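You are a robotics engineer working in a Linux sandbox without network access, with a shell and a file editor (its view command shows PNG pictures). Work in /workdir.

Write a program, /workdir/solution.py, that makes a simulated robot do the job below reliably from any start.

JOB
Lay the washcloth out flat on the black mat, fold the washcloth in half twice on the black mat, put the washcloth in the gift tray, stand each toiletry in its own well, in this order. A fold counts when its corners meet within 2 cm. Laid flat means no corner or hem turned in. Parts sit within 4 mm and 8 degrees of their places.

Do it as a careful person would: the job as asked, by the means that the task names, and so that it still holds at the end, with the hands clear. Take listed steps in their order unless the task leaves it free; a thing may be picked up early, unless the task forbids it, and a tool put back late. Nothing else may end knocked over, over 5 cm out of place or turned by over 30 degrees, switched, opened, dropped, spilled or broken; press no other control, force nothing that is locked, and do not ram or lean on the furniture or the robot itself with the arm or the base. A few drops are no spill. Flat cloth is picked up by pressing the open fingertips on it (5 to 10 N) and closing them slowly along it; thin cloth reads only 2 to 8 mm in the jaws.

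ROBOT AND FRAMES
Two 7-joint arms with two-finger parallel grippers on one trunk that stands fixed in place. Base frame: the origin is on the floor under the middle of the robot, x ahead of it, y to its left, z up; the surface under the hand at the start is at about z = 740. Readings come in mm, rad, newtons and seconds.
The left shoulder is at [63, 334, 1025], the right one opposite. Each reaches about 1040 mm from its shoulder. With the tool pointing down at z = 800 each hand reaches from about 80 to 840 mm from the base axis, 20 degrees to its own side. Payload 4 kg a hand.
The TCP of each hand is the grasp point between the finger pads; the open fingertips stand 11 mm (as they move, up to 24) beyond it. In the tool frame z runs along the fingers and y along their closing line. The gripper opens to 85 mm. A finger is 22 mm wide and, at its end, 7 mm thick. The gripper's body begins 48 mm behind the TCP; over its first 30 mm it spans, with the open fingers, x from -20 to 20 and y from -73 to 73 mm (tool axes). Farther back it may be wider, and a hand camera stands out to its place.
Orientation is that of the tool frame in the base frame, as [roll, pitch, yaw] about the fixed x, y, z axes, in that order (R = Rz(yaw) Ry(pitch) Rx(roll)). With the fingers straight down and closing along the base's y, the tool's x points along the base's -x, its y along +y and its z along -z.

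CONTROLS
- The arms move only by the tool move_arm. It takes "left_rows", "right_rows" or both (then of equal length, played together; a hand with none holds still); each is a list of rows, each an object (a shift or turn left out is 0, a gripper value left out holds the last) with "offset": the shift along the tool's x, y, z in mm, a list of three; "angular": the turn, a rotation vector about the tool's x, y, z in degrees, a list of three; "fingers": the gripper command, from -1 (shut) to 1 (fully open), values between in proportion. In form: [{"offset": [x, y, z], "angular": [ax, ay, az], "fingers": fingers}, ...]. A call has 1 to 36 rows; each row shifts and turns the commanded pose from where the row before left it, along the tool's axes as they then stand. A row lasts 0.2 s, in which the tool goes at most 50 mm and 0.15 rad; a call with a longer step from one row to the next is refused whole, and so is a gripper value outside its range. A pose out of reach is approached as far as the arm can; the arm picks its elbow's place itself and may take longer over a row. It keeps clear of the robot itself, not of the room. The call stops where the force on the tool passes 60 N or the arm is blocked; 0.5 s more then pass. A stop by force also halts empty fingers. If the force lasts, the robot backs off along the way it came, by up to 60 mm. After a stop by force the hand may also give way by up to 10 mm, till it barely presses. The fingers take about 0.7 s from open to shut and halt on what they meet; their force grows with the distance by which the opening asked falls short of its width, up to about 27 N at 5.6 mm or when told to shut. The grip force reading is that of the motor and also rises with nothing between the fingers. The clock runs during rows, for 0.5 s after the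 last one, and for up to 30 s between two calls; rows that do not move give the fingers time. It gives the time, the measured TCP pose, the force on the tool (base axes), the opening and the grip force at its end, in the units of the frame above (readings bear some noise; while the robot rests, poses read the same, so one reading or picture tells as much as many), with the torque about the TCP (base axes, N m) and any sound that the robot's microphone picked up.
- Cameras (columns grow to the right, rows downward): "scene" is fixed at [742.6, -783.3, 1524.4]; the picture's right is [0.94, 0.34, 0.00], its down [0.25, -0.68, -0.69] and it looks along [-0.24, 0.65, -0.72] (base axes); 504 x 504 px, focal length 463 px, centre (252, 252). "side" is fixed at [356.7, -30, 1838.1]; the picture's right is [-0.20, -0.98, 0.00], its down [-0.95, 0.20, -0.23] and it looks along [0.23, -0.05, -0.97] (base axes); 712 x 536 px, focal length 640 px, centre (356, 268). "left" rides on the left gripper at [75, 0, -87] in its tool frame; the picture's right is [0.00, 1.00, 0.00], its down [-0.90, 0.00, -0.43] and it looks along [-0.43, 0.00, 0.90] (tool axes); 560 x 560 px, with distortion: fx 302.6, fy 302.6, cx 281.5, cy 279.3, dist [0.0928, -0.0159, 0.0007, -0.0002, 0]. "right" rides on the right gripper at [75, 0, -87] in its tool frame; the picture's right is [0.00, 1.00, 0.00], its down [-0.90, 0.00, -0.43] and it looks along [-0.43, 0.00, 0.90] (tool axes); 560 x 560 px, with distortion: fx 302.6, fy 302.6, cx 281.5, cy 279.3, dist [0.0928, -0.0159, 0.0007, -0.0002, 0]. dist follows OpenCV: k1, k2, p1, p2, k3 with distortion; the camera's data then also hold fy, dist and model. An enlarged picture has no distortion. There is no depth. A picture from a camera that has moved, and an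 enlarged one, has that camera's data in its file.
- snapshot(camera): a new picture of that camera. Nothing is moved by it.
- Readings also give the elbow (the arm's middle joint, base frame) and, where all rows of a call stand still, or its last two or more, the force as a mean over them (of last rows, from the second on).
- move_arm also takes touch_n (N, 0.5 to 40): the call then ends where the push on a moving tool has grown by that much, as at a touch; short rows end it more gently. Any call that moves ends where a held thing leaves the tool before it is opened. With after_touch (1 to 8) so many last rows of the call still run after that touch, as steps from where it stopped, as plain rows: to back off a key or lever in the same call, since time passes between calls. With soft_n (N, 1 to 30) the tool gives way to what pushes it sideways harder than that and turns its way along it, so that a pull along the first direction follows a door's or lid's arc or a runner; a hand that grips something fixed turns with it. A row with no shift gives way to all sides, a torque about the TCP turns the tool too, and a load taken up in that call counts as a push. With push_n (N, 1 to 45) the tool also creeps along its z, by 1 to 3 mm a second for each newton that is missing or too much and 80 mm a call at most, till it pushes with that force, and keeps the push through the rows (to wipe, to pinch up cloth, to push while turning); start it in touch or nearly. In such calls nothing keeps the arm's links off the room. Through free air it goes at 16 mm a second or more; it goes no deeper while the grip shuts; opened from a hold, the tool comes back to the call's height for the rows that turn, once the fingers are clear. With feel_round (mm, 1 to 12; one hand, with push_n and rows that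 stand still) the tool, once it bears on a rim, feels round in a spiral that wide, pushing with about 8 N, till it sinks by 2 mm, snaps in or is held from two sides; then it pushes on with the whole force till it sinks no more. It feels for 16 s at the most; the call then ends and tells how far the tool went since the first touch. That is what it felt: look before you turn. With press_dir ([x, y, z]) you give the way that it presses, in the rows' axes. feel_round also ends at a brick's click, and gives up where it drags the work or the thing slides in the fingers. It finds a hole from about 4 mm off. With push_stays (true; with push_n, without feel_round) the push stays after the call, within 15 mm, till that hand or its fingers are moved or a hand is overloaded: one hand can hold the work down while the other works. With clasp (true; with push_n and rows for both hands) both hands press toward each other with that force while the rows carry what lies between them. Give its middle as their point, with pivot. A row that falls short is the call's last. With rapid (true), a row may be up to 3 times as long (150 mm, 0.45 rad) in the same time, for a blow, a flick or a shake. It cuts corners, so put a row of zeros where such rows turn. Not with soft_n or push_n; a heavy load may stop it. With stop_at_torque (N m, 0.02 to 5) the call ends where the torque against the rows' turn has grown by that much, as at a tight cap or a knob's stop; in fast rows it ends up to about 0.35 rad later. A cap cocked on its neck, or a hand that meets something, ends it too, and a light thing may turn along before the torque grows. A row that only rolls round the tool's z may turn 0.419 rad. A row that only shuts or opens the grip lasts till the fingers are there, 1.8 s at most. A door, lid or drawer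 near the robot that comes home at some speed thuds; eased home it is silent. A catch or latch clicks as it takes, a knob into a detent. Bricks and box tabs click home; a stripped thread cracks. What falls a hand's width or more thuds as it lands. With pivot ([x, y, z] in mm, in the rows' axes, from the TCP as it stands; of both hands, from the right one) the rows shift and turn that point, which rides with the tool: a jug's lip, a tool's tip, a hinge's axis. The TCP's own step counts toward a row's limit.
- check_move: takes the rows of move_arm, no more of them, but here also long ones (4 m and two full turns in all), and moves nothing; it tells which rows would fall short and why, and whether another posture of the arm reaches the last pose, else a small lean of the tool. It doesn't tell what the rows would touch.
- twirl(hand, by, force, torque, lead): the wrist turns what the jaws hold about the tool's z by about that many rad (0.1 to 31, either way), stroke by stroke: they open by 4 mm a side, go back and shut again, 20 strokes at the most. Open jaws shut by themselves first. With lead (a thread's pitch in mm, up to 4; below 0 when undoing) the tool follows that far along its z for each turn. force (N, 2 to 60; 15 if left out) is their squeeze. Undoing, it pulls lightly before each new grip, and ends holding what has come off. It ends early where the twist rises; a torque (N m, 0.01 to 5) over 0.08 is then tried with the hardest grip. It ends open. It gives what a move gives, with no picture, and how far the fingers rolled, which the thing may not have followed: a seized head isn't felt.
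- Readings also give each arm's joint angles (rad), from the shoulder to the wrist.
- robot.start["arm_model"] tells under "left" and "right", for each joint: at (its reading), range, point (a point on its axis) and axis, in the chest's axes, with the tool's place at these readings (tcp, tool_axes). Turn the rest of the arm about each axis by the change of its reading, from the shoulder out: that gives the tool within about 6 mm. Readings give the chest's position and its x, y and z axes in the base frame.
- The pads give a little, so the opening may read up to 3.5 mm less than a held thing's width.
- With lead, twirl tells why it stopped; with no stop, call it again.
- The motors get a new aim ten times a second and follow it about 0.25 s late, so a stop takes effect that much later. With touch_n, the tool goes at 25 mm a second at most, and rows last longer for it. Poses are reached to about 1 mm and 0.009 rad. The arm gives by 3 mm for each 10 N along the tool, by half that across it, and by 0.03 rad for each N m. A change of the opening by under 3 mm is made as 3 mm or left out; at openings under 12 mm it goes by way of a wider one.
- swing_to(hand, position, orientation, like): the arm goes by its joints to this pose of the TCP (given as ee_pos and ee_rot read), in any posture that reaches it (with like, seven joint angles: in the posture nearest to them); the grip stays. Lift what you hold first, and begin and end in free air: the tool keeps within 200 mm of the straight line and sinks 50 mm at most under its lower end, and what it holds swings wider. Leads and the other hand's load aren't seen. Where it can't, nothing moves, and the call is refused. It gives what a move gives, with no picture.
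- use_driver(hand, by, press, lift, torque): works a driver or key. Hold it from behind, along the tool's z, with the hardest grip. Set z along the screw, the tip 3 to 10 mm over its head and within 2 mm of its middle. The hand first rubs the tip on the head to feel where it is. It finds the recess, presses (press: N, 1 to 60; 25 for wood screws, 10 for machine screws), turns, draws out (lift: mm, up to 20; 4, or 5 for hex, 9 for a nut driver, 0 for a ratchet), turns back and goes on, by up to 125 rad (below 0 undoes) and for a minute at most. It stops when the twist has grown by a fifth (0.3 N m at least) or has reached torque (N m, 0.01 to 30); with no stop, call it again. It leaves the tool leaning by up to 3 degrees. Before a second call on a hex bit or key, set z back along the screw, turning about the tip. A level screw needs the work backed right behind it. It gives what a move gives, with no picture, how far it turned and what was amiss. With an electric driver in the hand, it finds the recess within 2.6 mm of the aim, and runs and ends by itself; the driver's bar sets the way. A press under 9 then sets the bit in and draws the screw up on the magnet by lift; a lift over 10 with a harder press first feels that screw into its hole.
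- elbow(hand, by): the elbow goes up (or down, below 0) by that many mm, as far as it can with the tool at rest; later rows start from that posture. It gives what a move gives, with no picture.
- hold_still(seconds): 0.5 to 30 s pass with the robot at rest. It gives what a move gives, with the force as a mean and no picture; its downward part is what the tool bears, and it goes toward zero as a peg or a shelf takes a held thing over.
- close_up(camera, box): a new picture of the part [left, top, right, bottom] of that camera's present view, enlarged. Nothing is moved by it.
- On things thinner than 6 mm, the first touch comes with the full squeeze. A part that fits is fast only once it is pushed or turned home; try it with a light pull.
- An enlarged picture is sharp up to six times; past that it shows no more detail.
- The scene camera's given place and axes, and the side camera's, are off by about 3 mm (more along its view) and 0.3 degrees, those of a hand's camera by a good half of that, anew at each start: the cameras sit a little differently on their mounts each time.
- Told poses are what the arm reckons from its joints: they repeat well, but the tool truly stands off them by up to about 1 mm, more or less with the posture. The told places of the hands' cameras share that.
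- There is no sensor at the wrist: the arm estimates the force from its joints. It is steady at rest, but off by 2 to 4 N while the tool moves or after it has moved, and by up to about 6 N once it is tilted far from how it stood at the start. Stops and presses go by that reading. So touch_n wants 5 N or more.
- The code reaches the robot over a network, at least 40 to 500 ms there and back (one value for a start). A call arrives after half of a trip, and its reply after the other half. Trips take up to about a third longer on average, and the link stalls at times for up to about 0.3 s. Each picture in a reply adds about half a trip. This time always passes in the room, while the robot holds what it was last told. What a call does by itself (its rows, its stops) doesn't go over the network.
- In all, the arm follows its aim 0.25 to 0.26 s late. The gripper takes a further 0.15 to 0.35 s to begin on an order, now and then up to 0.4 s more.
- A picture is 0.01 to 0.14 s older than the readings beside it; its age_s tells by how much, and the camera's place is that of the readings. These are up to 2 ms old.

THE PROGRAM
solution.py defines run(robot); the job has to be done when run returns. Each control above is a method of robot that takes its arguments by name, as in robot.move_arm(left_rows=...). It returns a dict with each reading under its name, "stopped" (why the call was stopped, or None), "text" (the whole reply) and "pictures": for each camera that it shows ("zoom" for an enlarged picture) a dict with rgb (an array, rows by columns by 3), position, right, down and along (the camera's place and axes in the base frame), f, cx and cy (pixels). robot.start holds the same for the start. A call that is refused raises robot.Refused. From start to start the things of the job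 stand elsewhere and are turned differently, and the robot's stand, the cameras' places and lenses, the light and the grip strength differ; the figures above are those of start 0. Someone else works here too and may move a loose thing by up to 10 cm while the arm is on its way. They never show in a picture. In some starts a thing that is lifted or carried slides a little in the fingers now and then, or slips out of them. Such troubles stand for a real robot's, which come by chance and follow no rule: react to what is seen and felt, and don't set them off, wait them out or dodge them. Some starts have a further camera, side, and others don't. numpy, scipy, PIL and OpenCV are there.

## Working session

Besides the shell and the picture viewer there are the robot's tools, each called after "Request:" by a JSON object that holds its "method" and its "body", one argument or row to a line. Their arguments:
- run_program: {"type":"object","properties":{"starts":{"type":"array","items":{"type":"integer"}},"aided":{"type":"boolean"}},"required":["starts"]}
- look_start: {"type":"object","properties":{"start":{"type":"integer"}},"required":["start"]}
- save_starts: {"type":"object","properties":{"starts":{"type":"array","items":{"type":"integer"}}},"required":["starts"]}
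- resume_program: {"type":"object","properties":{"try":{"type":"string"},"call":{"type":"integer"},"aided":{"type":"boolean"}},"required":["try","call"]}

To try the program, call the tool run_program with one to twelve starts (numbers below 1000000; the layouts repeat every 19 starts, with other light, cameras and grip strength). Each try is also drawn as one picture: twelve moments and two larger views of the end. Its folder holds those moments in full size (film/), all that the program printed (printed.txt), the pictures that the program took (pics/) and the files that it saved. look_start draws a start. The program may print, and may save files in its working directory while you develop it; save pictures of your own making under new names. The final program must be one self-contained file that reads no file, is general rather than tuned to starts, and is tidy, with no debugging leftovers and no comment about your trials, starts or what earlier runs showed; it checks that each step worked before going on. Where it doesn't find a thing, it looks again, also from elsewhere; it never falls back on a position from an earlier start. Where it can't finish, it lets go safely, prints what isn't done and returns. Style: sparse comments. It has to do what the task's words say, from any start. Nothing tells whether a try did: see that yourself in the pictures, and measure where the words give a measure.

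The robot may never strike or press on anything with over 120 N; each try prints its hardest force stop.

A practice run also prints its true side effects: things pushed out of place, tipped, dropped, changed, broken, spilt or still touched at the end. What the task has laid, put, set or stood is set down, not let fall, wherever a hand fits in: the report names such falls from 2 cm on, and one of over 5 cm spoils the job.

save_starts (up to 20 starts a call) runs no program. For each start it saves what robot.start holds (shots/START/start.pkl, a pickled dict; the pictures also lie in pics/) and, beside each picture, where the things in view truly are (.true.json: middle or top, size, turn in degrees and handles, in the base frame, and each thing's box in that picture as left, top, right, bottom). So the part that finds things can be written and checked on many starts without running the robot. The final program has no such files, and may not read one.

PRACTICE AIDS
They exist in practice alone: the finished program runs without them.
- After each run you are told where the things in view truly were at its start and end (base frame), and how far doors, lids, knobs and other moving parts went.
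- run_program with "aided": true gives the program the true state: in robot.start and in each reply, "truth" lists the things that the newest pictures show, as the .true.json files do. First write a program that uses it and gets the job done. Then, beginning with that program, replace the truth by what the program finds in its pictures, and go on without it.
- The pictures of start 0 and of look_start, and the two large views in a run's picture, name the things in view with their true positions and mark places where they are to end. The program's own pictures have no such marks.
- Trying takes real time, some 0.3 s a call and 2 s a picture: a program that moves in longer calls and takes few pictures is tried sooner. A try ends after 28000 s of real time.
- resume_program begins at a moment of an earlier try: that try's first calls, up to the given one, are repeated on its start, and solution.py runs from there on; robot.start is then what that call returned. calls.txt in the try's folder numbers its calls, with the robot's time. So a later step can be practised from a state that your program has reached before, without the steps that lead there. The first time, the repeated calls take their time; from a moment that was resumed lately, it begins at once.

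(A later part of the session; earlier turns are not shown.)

```bash
cd /workdir && sed -n 1050,1520p solution.py
```

```text
        self.mark, self.spot = self.spot, self.spot + toward(way + 90) * np.clip(best / 2.5, -7, 7)

    def tool(self, way):
        return down(way + 90 * self.sign)

    def twist(self):
        """Roughly how far the wrist's last joint is from the middle of its range."""
        return wrap(heading(self.R[:, 0]) - heading(self.spot - shoulder(self.hand)))

    def above(self, height, opening=None):
        """The pose, raised by `height`, with the inner fingertip on the cloth and the outer one on the mat."""
        opening = 6.0 * self.layers if opening is None else opening
        R = lean(self.R, toward(self.way), min(self.steepest, 57 * self.step / (opening + 7)))
        back = self.sign * R[:, 1] * opening / 2 if self.layers else 0
        return tcp(self.spot + UP * height - back, R, opening), R

    def closing(self):
        openings = np.arange(self.jaws - 4, max(14, 5 * self.layers), -4)
        poses = [(*self.above(0, w), w) for w in openings] + [(*self.above(0, openings[-1] - 8), 0)] * 3
        return rows_of(self.above(0, self.jaws), poses)

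    def pose(self, tip, way, slope=0.0, slope_way=0.0):
        return within_reach(self.hand, tip, lean(self.tool(way), toward(slope_way), slope))


def pinches_at(hand, spot, way, jaws=JAWS, layers=1):
    """The pinch with the hand either way round, the easier first."""
    both = [Pinch(hand, spot, way, sign, jaws, layers) for sign in (1, -1)]
    return sorted(both, key=lambda g: abs(g.twist()) / 3000 - g.ease)


def corner_pinches(hand, corner):
    return pinches_at(hand, corner.point + corner.inward * BITE, heading(corner.inward))


class Cloth:
    """Looks at the washcloth, takes hold of it and lays it out flat."""

    def __init__(self, rig, finder):
        self.rig, self.finder = rig, finder
        self.mat = None

    def spot(self, x, y, z=0.0):
        return self.mat.spot(x, y, CLOTH_TOP + z)

    def berth(self, x, y, z):
        """A spot relative to where on the mat the flat cloth is easiest to reach."""
        return self.spot(x + np.clip((630 - self.mat.centre[0]) / 3, -3, 15), y - 14, z)

    def on_mat(self, points, margin):
        return np.all(np.abs(self.mat.local(points)[..., :2]) < MAT / 2 - margin)

    def parked(self, hand):
        y = self.mat.centre[1]
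        p = vec(470, max(y + 300, 420) if hand == 'left' else y - 380, TABLE + 230)
        yaw = max(range(-180, 180, 15), key=lambda a: min(0.1, ease(hand, p, down(a)))
                  - abs(self.rig.roll_to(hand, p, down(a))) / 50)
        return p, down(yaw)

    def park(self, hand):
        if norm(self.rig.pose(hand)[0] - self.parked(hand)[0]) > 15:
            self.rig.rise([hand], SAFE_Z)
            self.rig.travel({hand: self.parked(hand)}, OPEN)

    def find_mat(self):
        rig = self.rig
        rig.rise(HANDS, SAFE_Z)
        for x, y in ((510, 160), (450, 300), (600, 0), (450, -150)):
            self.mat = Mat(x, y, 0)
            for _ in range(3):
                rig.travel({'left': rig.vantage('left', self.spot(0, 0), self.spot(-40, 0, 555)),
                            'right': self.parked('right')}, OPEN)
                box = mat_box(rig.snap('left'))
                if box is None or box[1].min() < 150:
                    break
                self.mat = Mat(*box[0][:2], box[2])
                if np.abs(np.sort(box[1]) - MAT).max() < 14:
                    return self.calibrate()
        raise Trouble('the mat was not found')

    def calibrate(self):
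        def sight(view):
            points = self.mat.edges()[0]
            shown, cloth = self.rig.unhidden('left', view, points), pink_mask(view)
            if cloth is not None:
                shown &= view.sample(cv2.dilate(np.uint8(cloth), None, iterations=6), points[None])[0] == 0
            mat = fit_site(view, self.mat, shown, 10)
            self.mat = mat or self.mat
            return mat, shown

        self.rig.calibrate('left', [self.rig.vantage('left', self.spot(0, 0), self.spot(0, 0, height), [self.mat.yaw + yaw])
                                    for yaw, height in ((90, 420), (0, 300), (-90, 420))], sight)

    def view(self, hand, target, half=215.0):
        """A picture from above of all within `half` of the target."""
        rig = self.rig
        eye = target + UP * max(250, 2.05 * half + 30)
        goals = {hand: rig.vantage(hand, target, eye, self.mat.yaw + vec(0, 90, -90, 180))}
        if not self.holds(OTHER[hand]):
            goals[OTHER[hand]] = self.parked(OTHER[hand])
        rig.rise(goals, SAFE_Z)
        rig.travel(goals, OPEN)
        return rig.zoom(hand, square(target, half, self.mat.yaw))

    def find(self):
        """A hand that sees the whole cloth, its view, and the cloth's outline."""
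        for hand, x, y in (('left', 0, 0), ('right', -40, -300), ('left', 0, 250), ('right', 0, -600)):
            target = self.spot(x, y)
            for _ in range(3):
                view = self.view(hand, target)
                outline = cloth_outline(view, CLOTH_TOP)
                if outline is None or area(outline) < 4000:
                    break
                if view.inside(view.project(outline), 4).all():
                    return hand, view, outline
                target = box_round(outline)[0]
        raise Trouble('the washcloth was not found')

    def corners(self, hand, first, target, half=215.0):
        """Takes a second picture beside the first, to tell corners lying on the mat from folds."""
        p, R = self.rig.pose(hand)
        swings = [turn(toward(angle + 90), 14) for angle in (0, 180, 90 * SIDE[hand])]
        poses = [(target + swing @ (p - target), swing @ R) for swing in swings]
        self.rig.travel({hand: max(poses, key=lambda pose: min(0.1, ease(hand, *pose)) - pose[0][0] / 1e4)})
        found = lying_corners([first, self.rig.zoom(hand, square(target, half, self.mat.yaw))], CLOTH_TOP)
        return [corner for corner in found if corner.score > 15]

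    def room(self, g):
        """How far the open hand stays from the tray in taking this pinch."""
        return clearance(self.finder.tray.edges()[0], g.above(0, g.jaws), g.jaws).min()

    def holds(self, hand):
        return 1.0 < self.rig.width(hand) < 29

    def pinch(self, pinches, outline, slack=30.0):
        """Presses the open fingertips down and sweeps the outer one up to the inner one."""
        rig = self.rig
        hands = [g.hand for g in pinches]
        if not rig.travel({g.hand: g.above(90, g.jaws) for g in pinches}, pinches[0].jaws):
            raise Trouble('the cloth is out of reach')
        for g in pinches:
            distances = np.linalg.norm((outline - g.spot + toward(g.way) * g.jaws * 0.9 * bool(g.layers))[:, :2], axis=1)
            edge = outline[np.argmin(distances)]
            view = rig.zoom(g.hand, square(edge, 60, g.way))
            now = cloth_outline(view, edge[2])
            if now is None or np.linalg.norm(now - edge, axis=1).min() > slack:
                raise Trouble('the cloth is no longer where it was seen')
        rig.move({g.hand: [g.above(45 if g.layers else 70, g.jaws)] for g in pinches}, 25)
        rig.move({g.hand: [g.above(5, g.jaws)] for g in pinches}, touch_n=6)
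        for _ in range(4):
            rig.call('move_arm', **{hand + '_rows': [{}] * 4 for hand in hands}, push_n=7)
            if all(rig.force(hand)[2] > 3 for hand in hands):
                break
        rig.call('move_arm', **{g.hand + '_rows': g.closing() for g in pinches}, push_n=7)
        rig.move({hand: [(rig.pose(hand)[0] + UP * 14, rig.pose(hand)[1])] for hand in hands}, 7)
        if not all(map(self.holds, hands)):
            raise Trouble('the fingers missed the cloth')

    def carry(self, paths, step=15.0):
        """Moves the holding hands through their poses, and checks that the cloth came along."""
        self.rig.move(paths, step)
        if not all(map(self.holds, paths)):
            raise Trouble('the cloth slipped out of the fingers')
        if any(norm(self.rig.pose(hand)[0] - path[-1][0]) > 45 for hand, path in paths.items()):
            raise Trouble('the arm could not carry the cloth there')

    def release(self, ways, opening=30.0, away=60.0):
        """Opens the hands and draws each out of the cloth in its given direction."""
        rig = self.rig
        rig.fingers(ways, opening)
        rig.move({hand: [within_reach(hand, rig.tip(hand) + toward(way) * away + UP * z, rig.pose(hand)[1]) for z in (2, 90)]
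                  for hand, way in ways.items()}, 15)

    def let_down(self):
        """Lays whatever is held on the mat and lets go."""
        rig = self.rig
        held = list(filter(self.holds, HANDS))
        if held:
            x, y, z = self.mat.local(np.mean([rig.tip(hand) for hand in held], 0))
            shift = self.spot(*np.clip((x, y), -110, 110)) - self.spot(x, y)
            if z > TABLE + 50:
                rig.move({hand: [within_reach(hand, at(rig.tip(hand) + shift, level), rig.pose(hand)[1])
                                 for level in (max(z, TABLE + 80), TABLE + 50)] for hand in held}, 15)
        rig.fingers(HANDS, JAWS)
        rig.rise(HANDS, SAFE_Z)

    def edge_pose(self, g, hang_way, span, x, z, swing):
        """One hand's pose in holding an edge stretched across the mat; `swing` turns it toward the robot."""
        side = SIDE[g.hand]
        return g.pose(self.berth(x, side * span / 2, z), hang_way + 45 * side * swing,
                      35, self.mat.yaw - side * (90 - 45 * swing))

    def pair(self, options, hanging=True):
        """The best of the options for both hands: its merit, the pinches, and their `way` once the cloth hangs."""
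        best = []
        for pinches in itertools.product(*options):
            across = heading(pinches[0].spot - pinches[1].spot)
            body = sum(np.sin(np.radians(g.way - across)) * len(choices) ** 2 for g, choices in zip(pinches, options))
            way = self.mat.yaw + 180 * (body > 0)
            merit = (sum(g.ease - abs(self.rig.roll_to(g.hand, *g.above(0))) / 100 for g in pinches)
                     - any(self.room(g) < 1 and not self.holds(g.hand) for g in pinches)
                     + min(0, gap(*(g.above(0, g.jaws) for g in pinches)) - 20) / 60)
            if hanging:
                merit += min(min(0.15, ease(g.hand, *self.edge_pose(g, way, SPAN, *place)))
                             for g in pinches for place in ((120, 200, 0), (-105, 0, 1)))
                merit -= sum(max(0, abs(g.twist() + wrap(way - g.way)) - 130) for g in pinches) / 30
            best.append((merit, pinches, way))
        return max(best, key=lambda choice: choice[0])

    def spread(self, pinches, way, span):
        """Lifts the cloth by two neighbouring corners, draws it just taut and trails it onto the mat."""
        rig = self.rig

        def edge(width, *places):
            return {g.hand: [self.edge_pose(g, way, width, *place) for place in places] for g in pinches}

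        left, right = map(rig.tip, HANDS)
        centre, across = (left + right) / 2, left - right
        top, slack = self.berth(60, 0, CLOTH + 10), span - 30
        paths = {}
        for g in pinches:
            side, path = SIDE[g.hand], []
            for s, rise in ((0, 0.5), (0.25, 0.8), (0.5, 1), (0.75, 1)):
                angle = heading(across) + s * wrap(self.mat.yaw + 90 - heading(across))
                reach = min(slack, norm(across) * (1 - rise) + slack * rise) / 2
                tip = at(centre + (top - centre) * s, CLOTH_TOP + (CLOTH + 10) * rise) + toward(angle) * side * reach
                path.append(g.pose(tip, g.way + s * wrap(way - g.way), 35 * s, angle + 90 + 90 * side))
            paths[g.hand] = path + [self.edge_pose(g, way, slack, 60, CLOTH + 10, 0)]
        self.carry(paths, 30)
        rig.move(edge(span, (60, CLOTH + 10, 0)), 1.5, touch_n=9)
        if rig.state['stopped']:
            span = max(slack, norm(rig.tip('left') - rig.tip('right')) - 3)
        self.carry(edge(span, (175, CLOTH - 15, 0)), 30)
        self.carry(edge(span, (150, 220, 0), (20, 115, 0.4), (-77, 22, 1), (-105, 10, 1)), 22)
        self.release({hand: self.mat.yaw + 135 * SIDE[hand] for hand in HANDS})

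    def trail(self, g):
        """Lifts the held cloth till it hangs free, and draws it out across the mat."""
        rig, hand = self.rig, g.hand
        way = 225 if hand == 'left' else 45
        self.carry({hand: [within_reach(hand, at(rig.tip(hand), TABLE + 410), rig.pose(hand)[1])]}, 20)
        R = max((g.tool(self.mat.yaw + way + a) for a in (0, 180)), key=lambda R: R[:, 0] @ (self.spot(0, 0) - shoulder(hand)))
        poses = [within_reach(hand, self.spot(*toward(way)[:2] * along, z), R) for along, z in ((-130, 400), (-130, 300), (160, 25))]
        rig.travel({hand: poses[0]})
        self.carry({hand: poses[1:]}, 22)
        self.release({hand: self.mat.yaw + way}, JAWS, 30)

    def shake_out(self, outline, spot):
        """Takes the cloth by a tuck of its top layer, so that its folds fall open."""
        hand = 'left' if self.mat.local(spot)[1] > -MAT[1] / 2 else 'right'
        g = max((pinches_at(hand, spot, heading(middle(outline) - spot) + a, 45, 0)[0] for a in (90, 45, 135, 0)),
                key=lambda g: min(3, self.room(g)))
        self.park(OTHER[hand])
        self.pinch([g], outline)
        self.trail(g)

    def draw_out(self, outline, g):
        """Draws one corner out of the heap, and spreads the cloth if the next corner shows at the end of its edge."""
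        hand, other = g.hand, OTHER[g.hand]
        self.park(other)
        self.pinch([g], outline)
        g.spot = self.spot(*np.clip(self.mat.local(g.spot - toward(g.way) * 135)[:2], (-230, -270), (180, 230)))
        self.carry({hand: [g.pose(g.mark + UP * 60, g.way), g.pose(g.spot + UP * 70, g.way)]}, 22)
        target = g.spot + toward(g.way) * 210
        view = self.view(other, target, 170)
        for second in self.corners(other, view, target, 170):
            if (195 < norm(second.point - g.spot) < CLOTH and second.score > 30 and max(second.lengths) > 150
                    and second.sides[np.argmax(second.lengths)] @ unit(g.spot - second.point) > 0.9):
                merit, pinches, way = self.pair([[g] if h == hand else corner_pinches(h, second) for h in HANDS])
                if merit > -0.5:
                    self.pinch([pinches[HANDS.index(other)]], cloth_outline(view, CLOTH_TOP))
                    return self.spread(pinches, way, SPAN)
        self.park(other)
        self.trail(g)

    def open_out(self, hand, view, outline, attempt, misses):
        """Does the most promising of the moves that open the cloth further; after a miss, the next kind."""
        if self.on_mat(middle(outline), 40) and not looks_folded(outline) and misses % 3 < 2:
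            corners = self.corners(hand, view, box_round(outline)[0])
            plans = []
            for worth, *ends in side_pairs(outline, corners + blunt_corners(outline, corners))[:5]:
                ends.sort(key=lambda c: -c.point[1])
                merit, pinches, way = self.pair([corner_pinches(h, c) for h, c in zip(HANDS, ends)])
                span = SPAN if worth > 100 else min(SPAN, norm(pinches[0].mark - pinches[1].mark) + 20)
                if merit > -0.5 and (worth > 100 or attempt % 4 or not corners):
                    plans.append((worth + 60 * merit, pinches, way, span))
            if plans and misses % 3 == 0:
                _, pinches, way, span = max(plans, key=lambda plan: plan[0])
                self.pinch(pinches, outline)
                return self.spread(pinches, way, span)
            for corner in corners:
                g = corner_pinches('left' if corner.inward[1] < 0 else 'right', corner)[0]
                if self.room(g) > 1:
                    return self.draw_out(outline, g)
        self.shake_out(outline, well_inside(outline, self.mat.yaw + 135 + 100 * (attempt // 2)))

    def stroke(self, strokes, height):
        """Draws the cloth along under the shut fingertips; `strokes` gives each hand's spot and shift."""
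        rig, paths = self.rig, {}
        for hand, (spot, shift) in strokes.items():
            tip = at(spot, height)
            R = max((down(self.mat.yaw + a * SIDE[hand]) for a in (0, 90, 180, 270)[:5 - len(strokes)]),
                    key=lambda R: 9 * min(0, ease(hand, *within_reach(hand, tip, R))) - abs(rig.roll_to(hand, tip, R)))
            paths[hand] = [within_reach(hand, tip + move, R) for move in (UP * 70, UP * 15, 0, shift, shift, shift + UP * 12)]
        if rig.travel({hand: path[0] for hand, path in paths.items()}, 0):
            rig.move({hand: path[1:2] for hand, path in paths.items()}, 20)
            rig.move({hand: path[2:] for hand, path in paths.items()}, 4, touch_n=14)
        rig.rise(strokes, SAFE_Z)

    def brush(self, outline):
        """Brushes the near hem open, just above the cloth, from the inside out."""
        frame = Site(0, 0, box_round(outline)[2])
        x, y, _ = frame.local(outline).T
        hem = x.max() - CLOTH
        strokes = {}
        for hand, side in SIDE.items():
            edge = side * (side * y[x < hem + 120]).max()
            strokes[hand] = frame.spot(hem + 105, edge - side * 32, 0), frame.spot(-110, side * 18, 0)
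        self.stroke(strokes, MAT_TOP + 7)

    def lay_flat(self):
        """Returns the outline and the corners of the cloth once it lies flat on the mat."""
        misses = 0
        for attempt in range(24):
            hand, view, outline = self.find()
            if not flat_corners(outline) and area(outline) > 0.78 * CLOTH ** 2 and self.on_mat(outline, 1):
                self.brush(outline)
                hand, view, outline = self.find()
            corners = flat_corners(outline)
            if corners and self.on_mat(outline, 1):
                yaw = box_round(outline)[2]
                self.stroke({h: (c.point + c.inward * 23, toward(yaw + 122 * SIDE[h]) * 22)
                             for h, c in zip(HANDS, corners[1:3])}, MAT_TOP + 2)
                hand, view, outline = self.find()
                corners = flat_corners(outline)
                if corners and self.on_mat(outline, -5):
                    return outline, corners
            try:
                self.open_out(hand, view, outline, attempt, misses)
                misses = 0
            except Trouble:
                misses += 1
                self.let_down()
        raise Trouble('the washcloth could not be laid flat')


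class Folder(Cloth):
    """Folds the flat washcloth twice and puts it in the tray."""

    # The second fold pushes the inner sheet out to the left at one end; leading it a little evens that out.
    LEADS = (5.0, 13.0)

    def outline(self, hand, target, half):
        outline = cloth_outline(self.view(hand, target, half), target[2])
        if outline is None or not looks_folded(outline):
            raise Trouble('the washcloth does not lie neatly folded')
        return outline

    def layers(self, hand, near, way):
        """Looks down on stacked corners; gives the top one, the corner of a square round them all, and the outline."""
        view = self.view(hand, near - toward(way) * 15, 85)
        outline = cloth_outline(view, near[2] - 3)
        if outline is None:
            raise Trouble('the cloth is no longer where it was seen')
        outer = at(outer_corner(outline, way), near[2])
        top = top_corner(view, outer, way)
        return outer if top is None else top, outer, outline

    def first_fold(self, outline, corners):
        """Takes the two far corners over to the near ones."""
        yaw = box_round(outline)[2]
        ahead, left = toward(yaw), toward(yaw + 90)
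        options = []
        for hand, corner in zip(HANDS, corners[::3]):
            spot = corner.point - ahead * BITE - left * SIDE[hand] * 24
            slants = [pinches_at(hand, spot, yaw + 180 + slant) for slant in (0, -8, 8, -16, 16, -24, 24)]
            options.append(max(slants, key=lambda both: min(both[0].ease, -0.05)))
        pinches = self.pair(options, False)[1]
        self.pinch(pinches, outline, 12)
        paths = {}
        for g, corner, lead in zip(pinches, corners[1:3], self.LEADS):
            span = at(corner.point + ahead * (BITE + 4) + left * (lead - SIDE[g.hand] * 24) - g.mark, 0)
            paths[g.hand] = [g.pose(g.spot + span * s + UP * z, g.way, slope, yaw) for s, z, slope in (
                (0.12, 42, -8), (0.3, 72, -8), (0.5, 85, 0), (0.7, 74, 10), (0.88, 48, 25), (1, 16, 35))]
        self.carry(paths)
        self.release({hand: yaw + 180 for hand in HANDS})

    def true_up(self, bottom, ahead, way, lead):
        """Strokes a top corner of the doubled cloth onto the one below it."""
        bottom = at(bottom, MAT_TOP + 15)
        for strokes in range(4):
            top, outer, outline = self.layers('left', bottom, way)
            if (bottom - outer) @ ahead > 8:
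                top = at(jutting_tip(outline, outer, toward(way) - ahead * 1.5), bottom[2])
            miss = bottom + lead - top
            if not 4 < norm(miss) < 45 or strokes == 3:
                break
            # Pushing would raise a ruck, so a corner that went too far is pulled back from near the crease.
            spot = top - toward(way) * 28 + ahead * 65 * (miss @ ahead > 6)
            self.stroke({'left': (spot, miss + unit(miss))}, MAT_TOP + 9 - 0.7 * strokes)
        if norm(top - bottom) > FOLD_TOLERANCE:
            raise Trouble('the corners of the first fold do not meet')

    def second_fold(self, left_end, right_end):
        """Takes the right end of the doubled cloth over to its left end, given its lower corners."""
        left = unit(left_end - right_end)
        way = heading(left)
        outline = self.outline('left', at((left_end + right_end) / 2 + toward(way - 90) * CLOTH / 4, MAT_TOP + 10), 180)
        edge = outline[np.argmin(np.linalg.norm(outline - right_end - toward(way - 90) * 60, axis=1))]
        g = pinches_at('left', edge + left * 52, way, 60, 2)[0]
        self.pinch([g], outline, 12)
        span = left * ((left_end + right_end - 2 * g.mark) @ left + 13.5) + toward(way - 90) * 2
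        self.carry({'left': [g.pose(g.spot + span * s + UP * z, way, slope, way + 180) for s, z, slope in (
            (0.12, 38, -20), (0.3, 62, -10), (0.5, 74, 0), (0.7, 68, 15), (0.88, 48, 28), (1, 22, 35))]})
        self.release({'left': way}, 40, 75)

    def stacked(self, hand, outline):
        """The top corner of the twice folded cloth, then the tips of the layers that show below it."""
        way = box_round(outline)[2] + 135
        top, outer, edge = self.layers(hand, outer_corner(outline, way) + UP * 9, way)
        return np.array([top] + [jutting_tip(edge, outer, toward(way + a)) for a in (-28, 0, 28)])

    def fold(self):
        """Lays the cloth flat and folds it twice; returns its outline and how far apart its corners lie."""
        outline, corners = self.lay_flat()
        ends = [corner.point for corner in corners[1:3]]
        left = unit(ends[0] - ends[1])
        yaw = heading(left) - 90
        self.first_fold(outline, corners)
        for end, way, lead in zip(ends, (135, 225), self.LEADS):
            self.true_up(end, toward(yaw), yaw + way, left * lead)
        self.second_fold(*ends)
        for strokes in range(4):
            outline = self.outline('left', at(ends[0] + toward(yaw - 45) * 100, MAT_TOP + 14), 120)
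            tips = self.stacked('left', outline)
            juts = (tips - ends[0]) @ left
            miss = toward(yaw) * 0.8 * (4 - (tips[0] - ends[0]) @ toward(yaw)) + left * 0.65 * (5 - juts[0] - juts.max())
            if not 4.5 < norm(miss) < 35 or strokes == 3:
                return outline, extent(*tips, ends[0])
            self.stroke({'left': (tips[0] - toward(yaw + 135) * 32, miss)}, MAT_TOP + 16)

    def put_in(self, outline):
        """Takes the folded cloth by its last crease and trails it over the rim into the tray."""
        rig, finder = self.rig, self.finder
        centre, sides, yaw = box_round(outline)
        back = sides[1] / 2 - 44
        self.park('left')
        finder.find_tray()
        g = pinches_at('right', centre - toward(yaw + 90) * back - toward(yaw) * 10, yaw + 90, 56, 4)[0]
        self.pinch([g], outline, 12)

        def over(y, z, tilt):
            tray = finder.tray
            return g.pose(tray.spot(COMPARTMENT - 6, y - back + 4, TRAY_FLOOR + z), tray.yaw + 90, tilt, tray.yaw + 90)

        lifts = [g.pose(g.spot + toward(g.way) * y + UP * z, g.way, tilt, g.way) for y, z, tilt in ((-5, 28, -3.3), (-30, 48, -15))]
        self.carry({'right': lifts + [over(190, 64, -15), over(100, 62, -15)]}, 12)
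        rig.travel({'left': rig.vantage('left', finder.tray.spot(40, 0, TRAY_TOP), finder.tray.spot(130, 400, TABLE + 430), [90])})
        finder.follow_tray(rig.snap('left'))
        self.carry({'right': [over(40, 56, -15), over(5, 42, -11.5), over(0, 26, -8)]}, 10)
        rig.fingers(['right'], 36)
        rig.go('right', rig.pose('right')[0] + UP * 50 - finder.tray.R[:, 1] * 12, step=8)

    def check_in_tray(self):
        """Returns how far apart the corners of the cloth in the tray are."""
        view = self.view('right', self.finder.tray.spot(COMPARTMENT / 2, 0, TRAY_TOP), 160)
        self.finder.follow_tray(view)
        outline = cloth_outline(view, TRAY_FLOOR + 14)
        if outline is None or not looks_folded(outline) or np.any(
                np.abs(self.finder.tray.local(outline)[:, :2] - (COMPARTMENT, 0)) > (90, 99)):
            raise Trouble('the washcloth does not lie folded in the tray')
```

```bash
cd /workdir && sed -n 1520,2018p solution.py
```

```text
            raise Trouble('the washcloth does not lie folded in the tray')
        yaw = box_round(outline)[2]
        ahead, left, tips = toward(yaw), toward(yaw + 90), self.stacked('right', outline)
        # The bottom corner may be hidden, but it lies a known length from each crease.
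        jut = 2 * (tips[0] - outer_corner(outline, yaw + 225)) @ left - (CLOTH - 14)
        lag = (outer_corner(outline, yaw + 45) - tips[0]) @ ahead - (CLOTH / 2 - 5)
        return extent(*tips, tips[0] - left * jut + ahead * lag)

    def pack(self):
        """Does the cloth's part of the job, afresh where the folds come out badly; True if the corners meet."""
        for tries_left in reversed(range(5)):
            try:
                outline, spread = self.fold()
                if spread < FOLD_TOLERANCE - 1 or not tries_left:
                    self.put_in(outline)
                    spread = self.check_in_tray()
                    if spread < FOLD_TOLERANCE - tries_left / 2 or not tries_left:
                        return spread < FOLD_TOLERANCE
            except Trouble:
                self.let_down()
                if not tries_left:
                    raise


# ---------------------------------------------------------------- handling the toiletries

HAND = 'right'
LEVEL = np.eye(3)[:2]


class Grasp:
    """A hold from above on a standing toiletry, leaned no more than the arm needs."""

    def __init__(self, thing, yaw, higher):
        self.width = thing.size[1]
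        self.opening = self.width + 16
        self.height = max(thing.height - 22, TRAY_TOP - WELL_FLOOR + 3 + tip_length(self.width)) + higher
        self.R = within_reach(HAND, thing.point(self.height - 10), down(yaw))[1]

    def pose(self, thing, above=0.0):
        pads = thing.point(self.height - 12)
        return pads - 12 * self.R[:, 2] + UP * above, self.R


def holding(pose, thing, goal):
    """The pose at which a hand that holds the thing from `pose` has brought it to `goal`."""
    rotation = goal.R @ thing.R.T
    return goal.foot + rotation @ (pose[0] - thing.foot), rotation @ pose[1]


def raised(pose, by):
    return pose[0] + UP * by, pose[1]


def reachable(pose):
    return within_reach(HAND, pose[0] + tip_length(0) * pose[1][:, 2], pose[1])


class Finder:
    """Keeps track of the tray and the toiletries."""

    def __init__(self, rig):
        self.rig = rig
        self.tray = self.cast = None
        self.things, self.doubts = {}, {}
        self.placed, self.handled = set(), set()
        self.mishaps = dict.fromkeys(WELLS, 0)

    def look(self, target, eye):
        self.rig.rise([HAND], SAFE_Z)
        self.rig.travel({HAND: self.rig.vantage(HAND, target, eye, (-90, 90))}, OPEN)
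        return self.rig.snap(HAND)

    def seated(self, name):
        return Thing(name, self.tray.spot(WELL_ROW, WELLS[name][0], WELL_FLOOR), self.tray.R @ turn(UP, 90),
                     TRAY_TOP - WELL_FLOOR)

    def over_tray(self, points, margin=0.0):
        return np.all(np.abs(self.tray.local(points)[..., :2]) < TRAY / 2 + margin, -1)

    def shown(self, view, tray, held=None):
        """Which of the tray's edge points are hidden by neither the hand, the cloth nor a toiletry."""
        points, cloth = tray.edges()[0], pink_mask(view)
        cover = np.zeros(view.rgb.shape[:2], np.uint8) if cloth is None else np.uint8(cloth)
        for thing in [self.seated(name) for name in self.placed] + [held] * bool(held):
            cv2.fillConvexPoly(cover, cv2.convexHull(np.int32(view.project(thing.surface()))), 1)
        return (self.rig.unhidden(HAND, view, points)
                & (view.sample(cv2.dilate(cover, None, iterations=5), points[None])[0] == 0))

    def track_tray(self, view, held=None, reach=0):
        tray = search_tray(view, self.tray, reach) if reach else self.tray
        tray = fit_site(view, tray, self.shown(view, tray, held))
        self.tray = tray or self.tray
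        return tray is not None

    def follow_tray(self, view, held=None):
        return self.track_tray(view, held) or self.track_tray(view, held, 130)

    def find_tray(self):
        near = self.tray
        for x, y in ((0, 0), (100, -120), (-100, -120), (0, 120), (0, -300)):
            self.tray = near.moved(x, y, 0)
            view = self.look(self.tray.spot(0, -30, TRAY_TOP), self.tray.spot(-20, -50, TRAY_TOP + 420))
            if self.track_tray(view, reach=200):
                self.cast = colour_cast(view, self.tray)
                return
        self.tray = near
        raise Trouble('the tray was not found')

    def calibrate(self):
        """Learns the camera's errors by turning the hand over the wells."""
        def sight(view):
            return (self.tray, self.shown(view, self.tray)) if self.follow_tray(view) else (None, None)

        for higher in (0, 40):
            if self.rig.calibrate(HAND, [within_reach(HAND, self.tray.spot(WELL_ROW, 0, TRAY_TOP + z + higher), down(yaw))
                                         for yaw, z in ((-90, 126), (0, 101), (90, 86))], sight):
                break

    def in_well(self, name, sights):
        seated = self.seated(name)
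        seen = fit_thing(seated, sights, LEVEL, step=2, finest=0.25)
        return seen.score > 0.18 + 0.06 * norm(seen.foot - seated.foot)

    def check_wells(self):
        """Looks at the wells from two sides, and notes which toiletries stand in theirs."""
        self.find_tray()
        sights = []
        for x in (-100, 70):
            view = self.look(self.tray.spot(WELL_ROW, 0, TRAY_TOP), self.tray.spot(WELL_ROW + x, 0, TRAY_TOP + 300))
            self.track_tray(view)
            sights.append(Colours(view, self.cast))
        self.placed = {name for name in WELLS if self.in_well(name, sights)}

    def identify(self, name, sights):
        floors = TABLE, TRAY_TOP - 6
        found = search_thing(name, sights, attitudes(name), floors)
        if not found or self.over_tray(found[0].middle):
            found += search_thing(name, sights, LEANS, floors, np.eye(3))
        return max(found, key=lambda thing: thing.score + 0.04 * thing.upright, default=None)

    def survey(self):
        """Finds the toiletries that are not in their wells."""
        doubts, self.doubts, self.things, sights = self.doubts, {}, {}, []
        wanted = [name for name in WELLS if name not in self.placed]
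        for target, eye in (((60, -160), (-30, -250)), ((90, -160), (150, -250)), ((60, -140), (60, -120)),
                            ((-120, -60), (-190, -160)), ((250, -100), (210, -200)), ((60, 40), (150, 0)),
                            ((60, 40), (-60, 0)), ((60, -350), (0, -350)), ((60, -350), (140, -350))):
            view = self.look(self.tray.spot(*target, TABLE), self.tray.spot(*eye, TABLE + 440))
            sights.append(Colours(view, self.cast))
            for earlier, name in itertools.product(sights[-3:-1], wanted):
                thing = name not in self.things and self.identify(name, [earlier, sights[-1]])
                if thing and self.over_tray(thing.middle, 350) and norm(thing.middle - doubts.get(name, 0)) > 20:
                    self.things[name] = thing.resting(TABLE) if thing.lowest() < TABLE + 12 else thing
            if len(self.things) == len(wanted):
                break

    def inspect(self, thing):
        """Looks closely, from three sides, at a toiletry that may lie or lean anyhow."""
        sights = []
        for angle in heading(thing.R[:, 0]) + vec(180, 90, 0):
            self.rig.rise([HAND], SAFE_Z)
            eye = at(thing.middle + toward(angle) * 110, TABLE + 290)
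            self.rig.travel({HAND: self.rig.vantage(HAND, thing.middle, eye, (-90, 90))}, OPEN)
            sights.append(Colours(self.rig.zoom(HAND, square(thing.middle, 85)), self.cast))
        seen = self.identify(thing.name, sights)
        if seen is None:
            self.doubts[thing.name] = thing.middle
            raise Trouble(f'the {thing.name} is no longer where it was seen')
        free = fit_thing(fit_thing(seen, sights, np.eye(3), seen.R.T), sights, np.eye(3), seen.R.T, 2)
        if abs(seen.lowest() - TABLE) < 5 and free.R[:, 2] @ seen.R[:, 2] > 0.98:
            free = seen.resting(TABLE)
        thing = self.things[thing.name] = free if free.round else read_label(free, sights)
        return thing

    def spot_thing(self, thing, reach):
        """Looks again at a toiletry; None if it is not within about `reach` of where it was."""
        sights = [Colours(self.rig.zoom(HAND, np.vstack([square(thing.middle, reach + 40), thing.surface()])), self.cast)]
        found = [fit_thing(thing, sights, LEVEL, [UP], 2)]
        if reach > 20:
            ways = [R for R in attitudes(thing.name) if R[2, 2] > 0.5]
            found += search_thing(thing.name, sights, ways, [thing.lowest()])
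        best = max(found, key=lambda t: t.score * convincing(t) * (norm(t.foot - thing.foot) < reach + 15))
        return best if convincing(best) or best.score > 0.2 + norm(best.foot - thing.foot) / 50 else None


class Packer(Finder):
    """Stands the toiletries in their wells."""

    def obstacles(self, name):
        others = [self.seated(n) for n in self.placed] + [t for n, t in self.things.items() if n != name]
        return np.vstack([self.tray.edges()[0]] + [thing.surface() for thing in others])

    def choose_grasp(self, thing):
        obstacles = self.obstacles(thing.name)
        far = self.tray.local(thing.foot)[0] > 170
        side = -90 + 120 * self.mishaps[thing.name]

        def merit(grasp):
            p, R = grasp.pose(thing)
            ahead = self.tray.R[:, 0] @ R
            return (min(clearance(obstacles, (p, R), grasp.opening).min(), 16) / 4 + 10 * min(0.06, ease(HAND, p, R))
                    - 8 * abs(R[2, 1]) - 2 * abs(R[2, 0]) - grasp.height / 12 - abs(wrap(heading(R[:, 0]) - side)) / 400
                    - far * (2 * max(0, ahead[0]) + 0.5 * abs(ahead[1])))

        yaws = range(0, 360, 15) if thing.round else heading(thing.R[:, 0]) + vec(0, 180)
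        return max((Grasp(thing, yaw, higher) for yaw in yaws for higher in (0, 17 * (not thing.round))), key=merit)

    def pick(self, name):
        """Closes in on a standing toiletry, looking again at each stage, and takes hold of it."""
        rig, thing = self.rig, self.things[name]
        for _ in range(4):
            grasp = self.choose_grasp(thing)
            rig.rise([HAND], SAFE_Z)
            rig.travel({HAND: within_reach(HAND, at(thing.foot, max(SAFE_Z - 24, thing.point(thing.height + 70)[2])),
                                           grasp.R)}, grasp.opening)
            for above, reach in ((thing.height - grasp.height + 34, 100), (0, 10), (None, 10)):
                before, thing = thing, self.spot_thing(thing, reach)
                if thing is None and reach > 20:
                    raise Trouble(f'the {name} is no longer where it was seen')
                if thing is None or norm(thing.foot - before.foot) > (10 if reach > 20 else 3):
                    thing = self.things[name] = thing or before
                    break
                if above is None:
                    return self.close_on(before, grasp.height - 12, grasp.width)
                if not rig.go(HAND, *grasp.pose(thing, above), **({} if above else {'touch_n': 7})):
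                    break
        raise Trouble(f'the hand did not get round the {name}')

    def grip(self, name, width):
        self.handled.add(name)
        self.rig.fingers([HAND], 0)
        if abs(self.rig.width(HAND) - width) > 3.5:
            raise Trouble(f'the {name} is not held squarely')

    def close_on(self, thing, height, width):
        """Grips a standing toiletry at this height, and returns it as the pads have squared it."""
        self.grip(thing.name, width)
        p, R = self.rig.pose(HAND)
        axis = unit(np.cross(R[:, 1], np.cross(thing.R[:, 2], R[:, 1])))
        pads = thing.point(height)
        pads -= R[:, 1] * ((pads - p) @ R[:, 1])
        return Thing(thing.name, pads - axis * height, np.c_[np.cross(R[:, 1], axis), R[:, 1], axis])

    def bear(self, name, poses, **options):
        """Takes the held toiletry gently through these poses of the hand; False if the hand was stopped."""
        width = self.rig.width(HAND)
        for pose in poses:
            done = self.rig.play({HAND: self.rig.route(HAND, *pose, None, 18)}, **options)
            if self.rig.width(HAND) < width - 3 or 'left the tool' in str(self.rig.state['stopped']):
                raise Trouble(f'the {name} slipped out of the fingers')
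            if not done and self.rig.state['stopped']:
                return False
        return True

    def way_round(self, thing, goal):
        """A waypoint for the foot of a carried toiletry: low, clear of the others, and not over the cloth."""
        obstacles = self.obstacles(thing.name)
        obstacles = obstacles[obstacles[:, 2] > TRAY_TOP + 4]
        room = thing.size[1] / 2 + 26
        room = np.where(self.over_tray(obstacles), np.minimum(room, np.linalg.norm((obstacles - goal)[:, :2], axis=1) - 1), room)
        vias = [self.tray.spot(x, y, 0) for x in range(-148, 183, 30) for y in range(-280, -110, 25)]
        choices = []
        for via in [(thing.foot + goal) / 2] + vias:
            path = np.vstack([np.linspace(thing.foot, via, 25), np.linspace(via, goal, 25)])
            near = spatial.distance.cdist(obstacles[:, :2], path[:, :2]).min(1) < room
            z = obstacles[near, 2].max(initial=TRAY_TOP) + 16
            toll = 1 + self.over_tray(path, 15) * (1 + 3 * (self.tray.local(path)[:, 0] < WELL_ROW - 20))
            choices.append((np.linalg.norm(np.diff(path[:, :2], axis=0), axis=1) @ toll[1:] + 6 * z, at(via, z)))
        return min(choices, key=lambda choice: choice[0])[1]

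    def insert(self, held, hold, over):
        """Lowers the held toiletry, which is above its well, till it stands on the floor of it."""
        rig = self.rig

        def now():
            return held.carried(hold, rig.pose(HAND))

        before = self.seated(held.name).foot
        if not self.follow_tray(rig.snap(HAND), now()) or norm(self.seated(held.name).foot - before) > 15:
            return False
        self.bear(held.name, [over(TRAY_TOP + 14)])
        self.track_tray(rig.zoom(HAND, np.vstack([square(at(now().foot, TRAY_TOP), 65), now().surface()])), now())
        self.bear(held.name, [over(WELL_FLOOR - 8)], touch_n=7)
        if now().foot[2] > TRAY_TOP - 7:
            rig.call('move_arm', right_rows=[{}] * 4, push_n=8, feel_round=5, press_dir=(-rig.pose(HAND)[1][2]).tolist())
        return now().foot[2] < TRAY_TOP - 6

    def place(self, held):
        """Carries the held toiletry to its well; if it will not go in, sets it down again where it stood."""
        rig, name = self.rig, held.name
        hold = rig.pose(HAND)

        def over(z):
            seated = self.seated(name)
            return raised(holding(hold, held, seated), z - seated.foot[2])

        via = self.way_round(held, self.seated(name).foot)
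        end = over(via[2])
        way = [raised(hold, 12), reachable(raised(hold, via[2] - held.foot[2])),
               reachable((end[0] + at(via - self.seated(name).foot, 0), end[1])), end]
        passed = list(itertools.takewhile(lambda pose: self.bear(name, [pose]), way))
        if len(passed) < len(way) or not self.insert(held, hold, over):
            self.bear(name, passed[::-1])
            self.bear(name, [raised(hold, -5)], touch_n=7)
            raise Trouble(f'the {name} did not go into its well')
        self.let_go()
        self.placed.add(name)
        del self.things[name]
        view = rig.snap(HAND)
        if not (self.follow_tray(view) and self.in_well(name, [Colours(view, self.cast)])):
            raise Trouble(f'the {name} does not stand in its well')

    def set_down(self):
        """Lowers whatever is still held till it bears on something, and lets go."""
        rig = self.rig
        if rig.width(HAND) > 14 and rig.state[HAND + '_gripper_force'] > 15 and rig.force(HAND)[2] < 5:
            rig.go(HAND, at(rig.pose(HAND)[0], TABLE + 15), touch_n=6)
        self.let_go()

    def let_go(self):
        self.rig.fingers([HAND], min(OPEN, self.rig.width(HAND) + 14))
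        self.rig.rise([HAND], SAFE_Z + 20)

    def side_holds(self, thing):
        """The poses, each with its width, in which the hand could take a toiletry that lies or leans."""
        if not thing.round:
            lines = [(thing.R[:, k], thing.size[k]) for k in range(3)]
        elif abs(thing.R[2, 2]) > 0.98:
            lines = [(unit(np.cross(thing.R[:, 2], toward(a))), thing.size[0]) for a in range(0, 180, 30)]
        else:
            lines = [(unit(np.cross(thing.R[:, 2], UP)), thing.size[0]), (thing.R[:, 2], thing.height)]
        by_wells = self.over_tray(thing.middle) and self.tray.local(thing.middle)[0] > WELL_ROW - 40
        floor = max(thing.lowest(), TRAY_TOP * by_wells)
        for (line, width), sign, tilt in itertools.product(lines, (1, -1), range(-55, 56, 5)):
            if abs(line[2]) < 0.5 and width < OPEN - 8:
                along = turn(line, tilt) @ unit(line * line[2] - UP)
                R = np.c_[np.cross(sign * line, along), sign * line, along]
                tip = thing.middle + along * 9
                tip += UP * max(0, floor + 2.5 + 11 * abs(R[2, 0]) + (width / 2 + 14) * abs(line[2]) - tip[2])
                if (tip - thing.middle) @ along > 0:
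                    yield (tcp(tip, R, width), R), width

    def surroundings(self, thing):
        """The obstacles, with walls for the things that stand behind and beside the work."""
        back = max(200, self.tray.local(thing.middle)[0] + 25)
        foot = [(back, y) for y in range(-125, 400, 25)] + [(back + x, -125) for x in range(25, 200, 25)]
        walls = [self.tray.spot(x + 0.3 * z, y, TABLE + z) for x, y in foot for z in range(0, 280, 20)]
        walls += [self.tray.spot(x, -440, TABLE + z) for x in range(-100, 350, 25) for z in range(0, 210, 20)]
        return np.vstack([self.obstacles(thing.name)[::2], walls])

    def shifts(self, thing):
        """Ways to set a fallen toiletry on the table, standing or lying: each a merit, a hold, its width and a goal."""
        obstacles = self.surroundings(thing)

        def over_table(pose):
            return pose[0][2] + min(np.array([(100, 0, -72), (-45, 0, -78)]) @ pose[1][2]) - TABLE - 8

        def room(pose, width):
            free = min(15, 150 * ease(HAND, *pose), 150 * ease(HAND, *raised(pose, 70)), over_table(pose))
            return min(free, clearance(obstacles, pose, width + 12).min() - 1) if free > 0 else free - 1

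        def slanted(middle, yaw, side, tilt):
            R = lean(down(yaw + side), toward(yaw), tilt)
            return room((tcp(middle + 9 * R[:, 2], R, thing.size[1]), R), thing.size[1])

        def room_to_stand(lying):
            return max(min(slanted(lying.middle, heading(-lying.R[:, 2]), *slant), end) for slant, end in ends.items())

        spots = [self.tray.spot(x, -178, TABLE) for x in range(-90, 261, 70)] + [at(thing.middle, TABLE)]
        spots += [self.tray.spot(x, -235, TABLE) for x in (-90, -20, 260)]
        spots = [spot for spot in spots if not self.over_tray(spot) and np.linalg.norm((obstacles - spot)[:, :2], axis=1).min() > 60]
        ends = {(side, tilt): max((slanted(spot + UP * thing.height / 2, yaw, side + 180, 90 - tilt)
                                   for spot in spots for yaw in range(0, 360, 30)), default=0)
                for side in (0, 180) for tilt in (35, 45, 55)}
        holds = sorted(((room(*hold), *hold) for hold in self.side_holds(thing)), key=lambda h: 6 * h[1][1][2, 2] - h[0])
        for k, (free, pose, width) in enumerate(holds):
            line = pose[1][:, 1]
            endwise = abs(line @ thing.R[:, 2]) > 0.5
            top = -pose[1][:, 2] if endwise else thing.R[:, 2]
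            pitches = [0] * (k < 4) if endwise else [0, 90, -90] if k < 4 or free > 0 > top[2] + 0.7 else [0] * bool(free > 0)
            for pitch, yaw in itertools.product(pitches, range(0, 360, 30)):
                rotation = turn(UP, yaw) @ turn((0, 1, 0), pitch) @ np.array([np.cross(line, top), line, top])
                if (rotation @ pose[1])[2, 2] > -0.55:
                    continue
                for spot in spots:
                    goal = thing.moved(spot - thing.middle, rotation).resting(TABLE)
                    after = room(holding(pose, thing, goal), width)
                    promise = 50 if goal.upright or after < 2 else room_to_stand(goal)
                    if min(after, promise) >= 2:
                        yield free + after + promise - norm(spot - thing.middle) / 25, pose, width, goal
                    elif after >= 2 and self.mishaps[thing.name] > 1 and norm(spot - thing.middle) > 150:
                        yield free + after - 100, pose, width, goal

    def plan_righting(self, thing):
        """The best shift that stands the toiletry up, or else lays it so that the next one can; None if there is none."""
        plans = [plan[1:] for plan in sorted(self.shifts(thing), key=lambda plan: -plan[0])]
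        for pose, width, goal in plans[:40:3]:
            if goal.upright or any(further[-1].upright for further in self.shifts(goal)):
                return pose, width, goal
        return plans[0] if plans else None

    def shift(self, thing, pose, width, goal):
        """Takes a toiletry with the hand at this pose and sets it down as `goal`."""
        rig, name = self.rig, thing.name
        opening = min(OPEN, width + 12)
        rig.rise([HAND], SAFE_Z)
        rig.travel({HAND: reachable(raised(pose, SAFE_Z - pose[0][2]))}, opening)
        rig.travel({HAND: raised(pose, 70)}, opening)
        seen = self.spot_thing(thing, 10)
        if seen is None or norm(seen.middle - thing.middle) > 8:
            raise Trouble(f'the {name} is no longer where it was seen')
        pose, thing = holding(pose, thing, seen), seen
        rig.go(HAND, *raised(pose, 45))
        rig.go(HAND, *pose, touch_n=7)
        if norm(rig.pose(HAND)[0] - pose[0]) > 7:
            return self.coax(thing)
        self.grip(name, width)
        hold = rig.pose(HAND)
        end = holding(hold, thing, goal)
        obstacles = self.obstacles(name)
        near = spatial.distance.cdist(obstacles[:, :2], np.linspace(hold[0], end[0], 30)[:, :2]).min(1) < 150
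        z = obstacles[near, 2].max(initial=TABLE) + 65
        out = thing.R[:, 2] if thing.R[2, 2] > 0.7 else UP
        self.bear(name, [(hold[0] + out * 22, hold[1])] + [reachable((at(p, z), R)) for p, R in (hold, end)] + [raised(end, 20)])
        self.set_down()
        self.things[name] = goal

    def coax(self, thing):
        """With the shut fingertips on its top, draws a toiletry away from what leaves the fingers no room."""
        rig, obstacles = self.rig, self.surroundings(thing)
        away = at(thing.middle - obstacles[np.argmin(np.linalg.norm(obstacles - thing.middle, axis=1))], 0)
        start = max(-6, 13 - norm(away))
        tip = at(thing.middle + unit(away) * start, thing.surface()[:, 2].max())
        top = max((within_reach(HAND, tip, down(heading(away) + a)) for a in (0, 180)),
                  key=lambda pose: min(100 * ease(HAND, *pose), clearance(obstacles, pose, 0).min()))
        rig.rise([HAND], SAFE_Z)
        rig.travel({HAND: reachable(raised(top, SAFE_Z - top[0][2]))}, 0)
        rig.go(HAND, *raised(top, 30))
        rig.go(HAND, *raised(top, -10), touch_n=5)
        rig.go(HAND, rig.pose(HAND)[0] + unit(away) * max(10, 20 - 2 * start), step=3, push_n=4)
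        rig.rise([HAND], SAFE_Z)

    def stand_up(self, name):
        """Sees to it that the toiletry stands upright on the table."""
        thing = self.things[name]
        if np.allclose(thing.R[:, 2], UP) and thing.lowest() < TABLE + 1 and name not in self.handled:
            return
        for _ in range(6):
            thing = self.inspect(self.things[name])
            if thing.upright and thing.lowest() < TABLE + 5:
                return
            plan = self.plan_righting(thing)
            if plan:
                self.shift(thing, *plan)
            elif self.mishaps[name] > 1:
                self.coax(thing)
            else:
                break
        raise Trouble(f'the {name} could not be stood up')

    def pack(self):
        """Places the toiletries one by one, and looks at everything anew after each mishap."""
        for _ in range(14):
            self.survey()
            for name in sorted(self.things, key=lambda n: (self.mishaps[n] - 2 * self.over_tray(self.things[n].middle), -WELLS[n][0])):
                try:
                    self.stand_up(name)
                    self.place(self.pick(name))
                except Trouble:
                    self.mishaps[name] += 1
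                    self.set_down()
                    break
            self.check_wells()
            if len(self.placed) == len(WELLS):
                return
        raise Trouble('not in their wells: ' + ', '.join(name for name in WELLS if name not in self.placed))


# ---------------------------------------------------------------- the job

def run(robot):
    rig = Rig(robot)
    packer = Packer(rig)
    folder = Folder(rig, packer)
    undone = ['folding the washcloth and putting it in the tray', 'standing the toiletries in their wells']
    try:
        folder.find_mat()
        folder.park('left')
        packer.tray = Tray(*folder.spot(0, -(MAT[1] + TRAY[1]) / 2, 0)[:2], folder.mat.yaw)
        packer.find_tray()
        packer.calibrate()
        if not folder.pack():
            print('Not done: the corners of the folded washcloth are more than 2 cm apart.')
        undone.pop(0)
        packer.pack()
    except Trouble as trouble:
        print(f'Not done: {"; ".join(undone)} ({trouble}).')
    rig.rise(HANDS, SAFE_Z)
```

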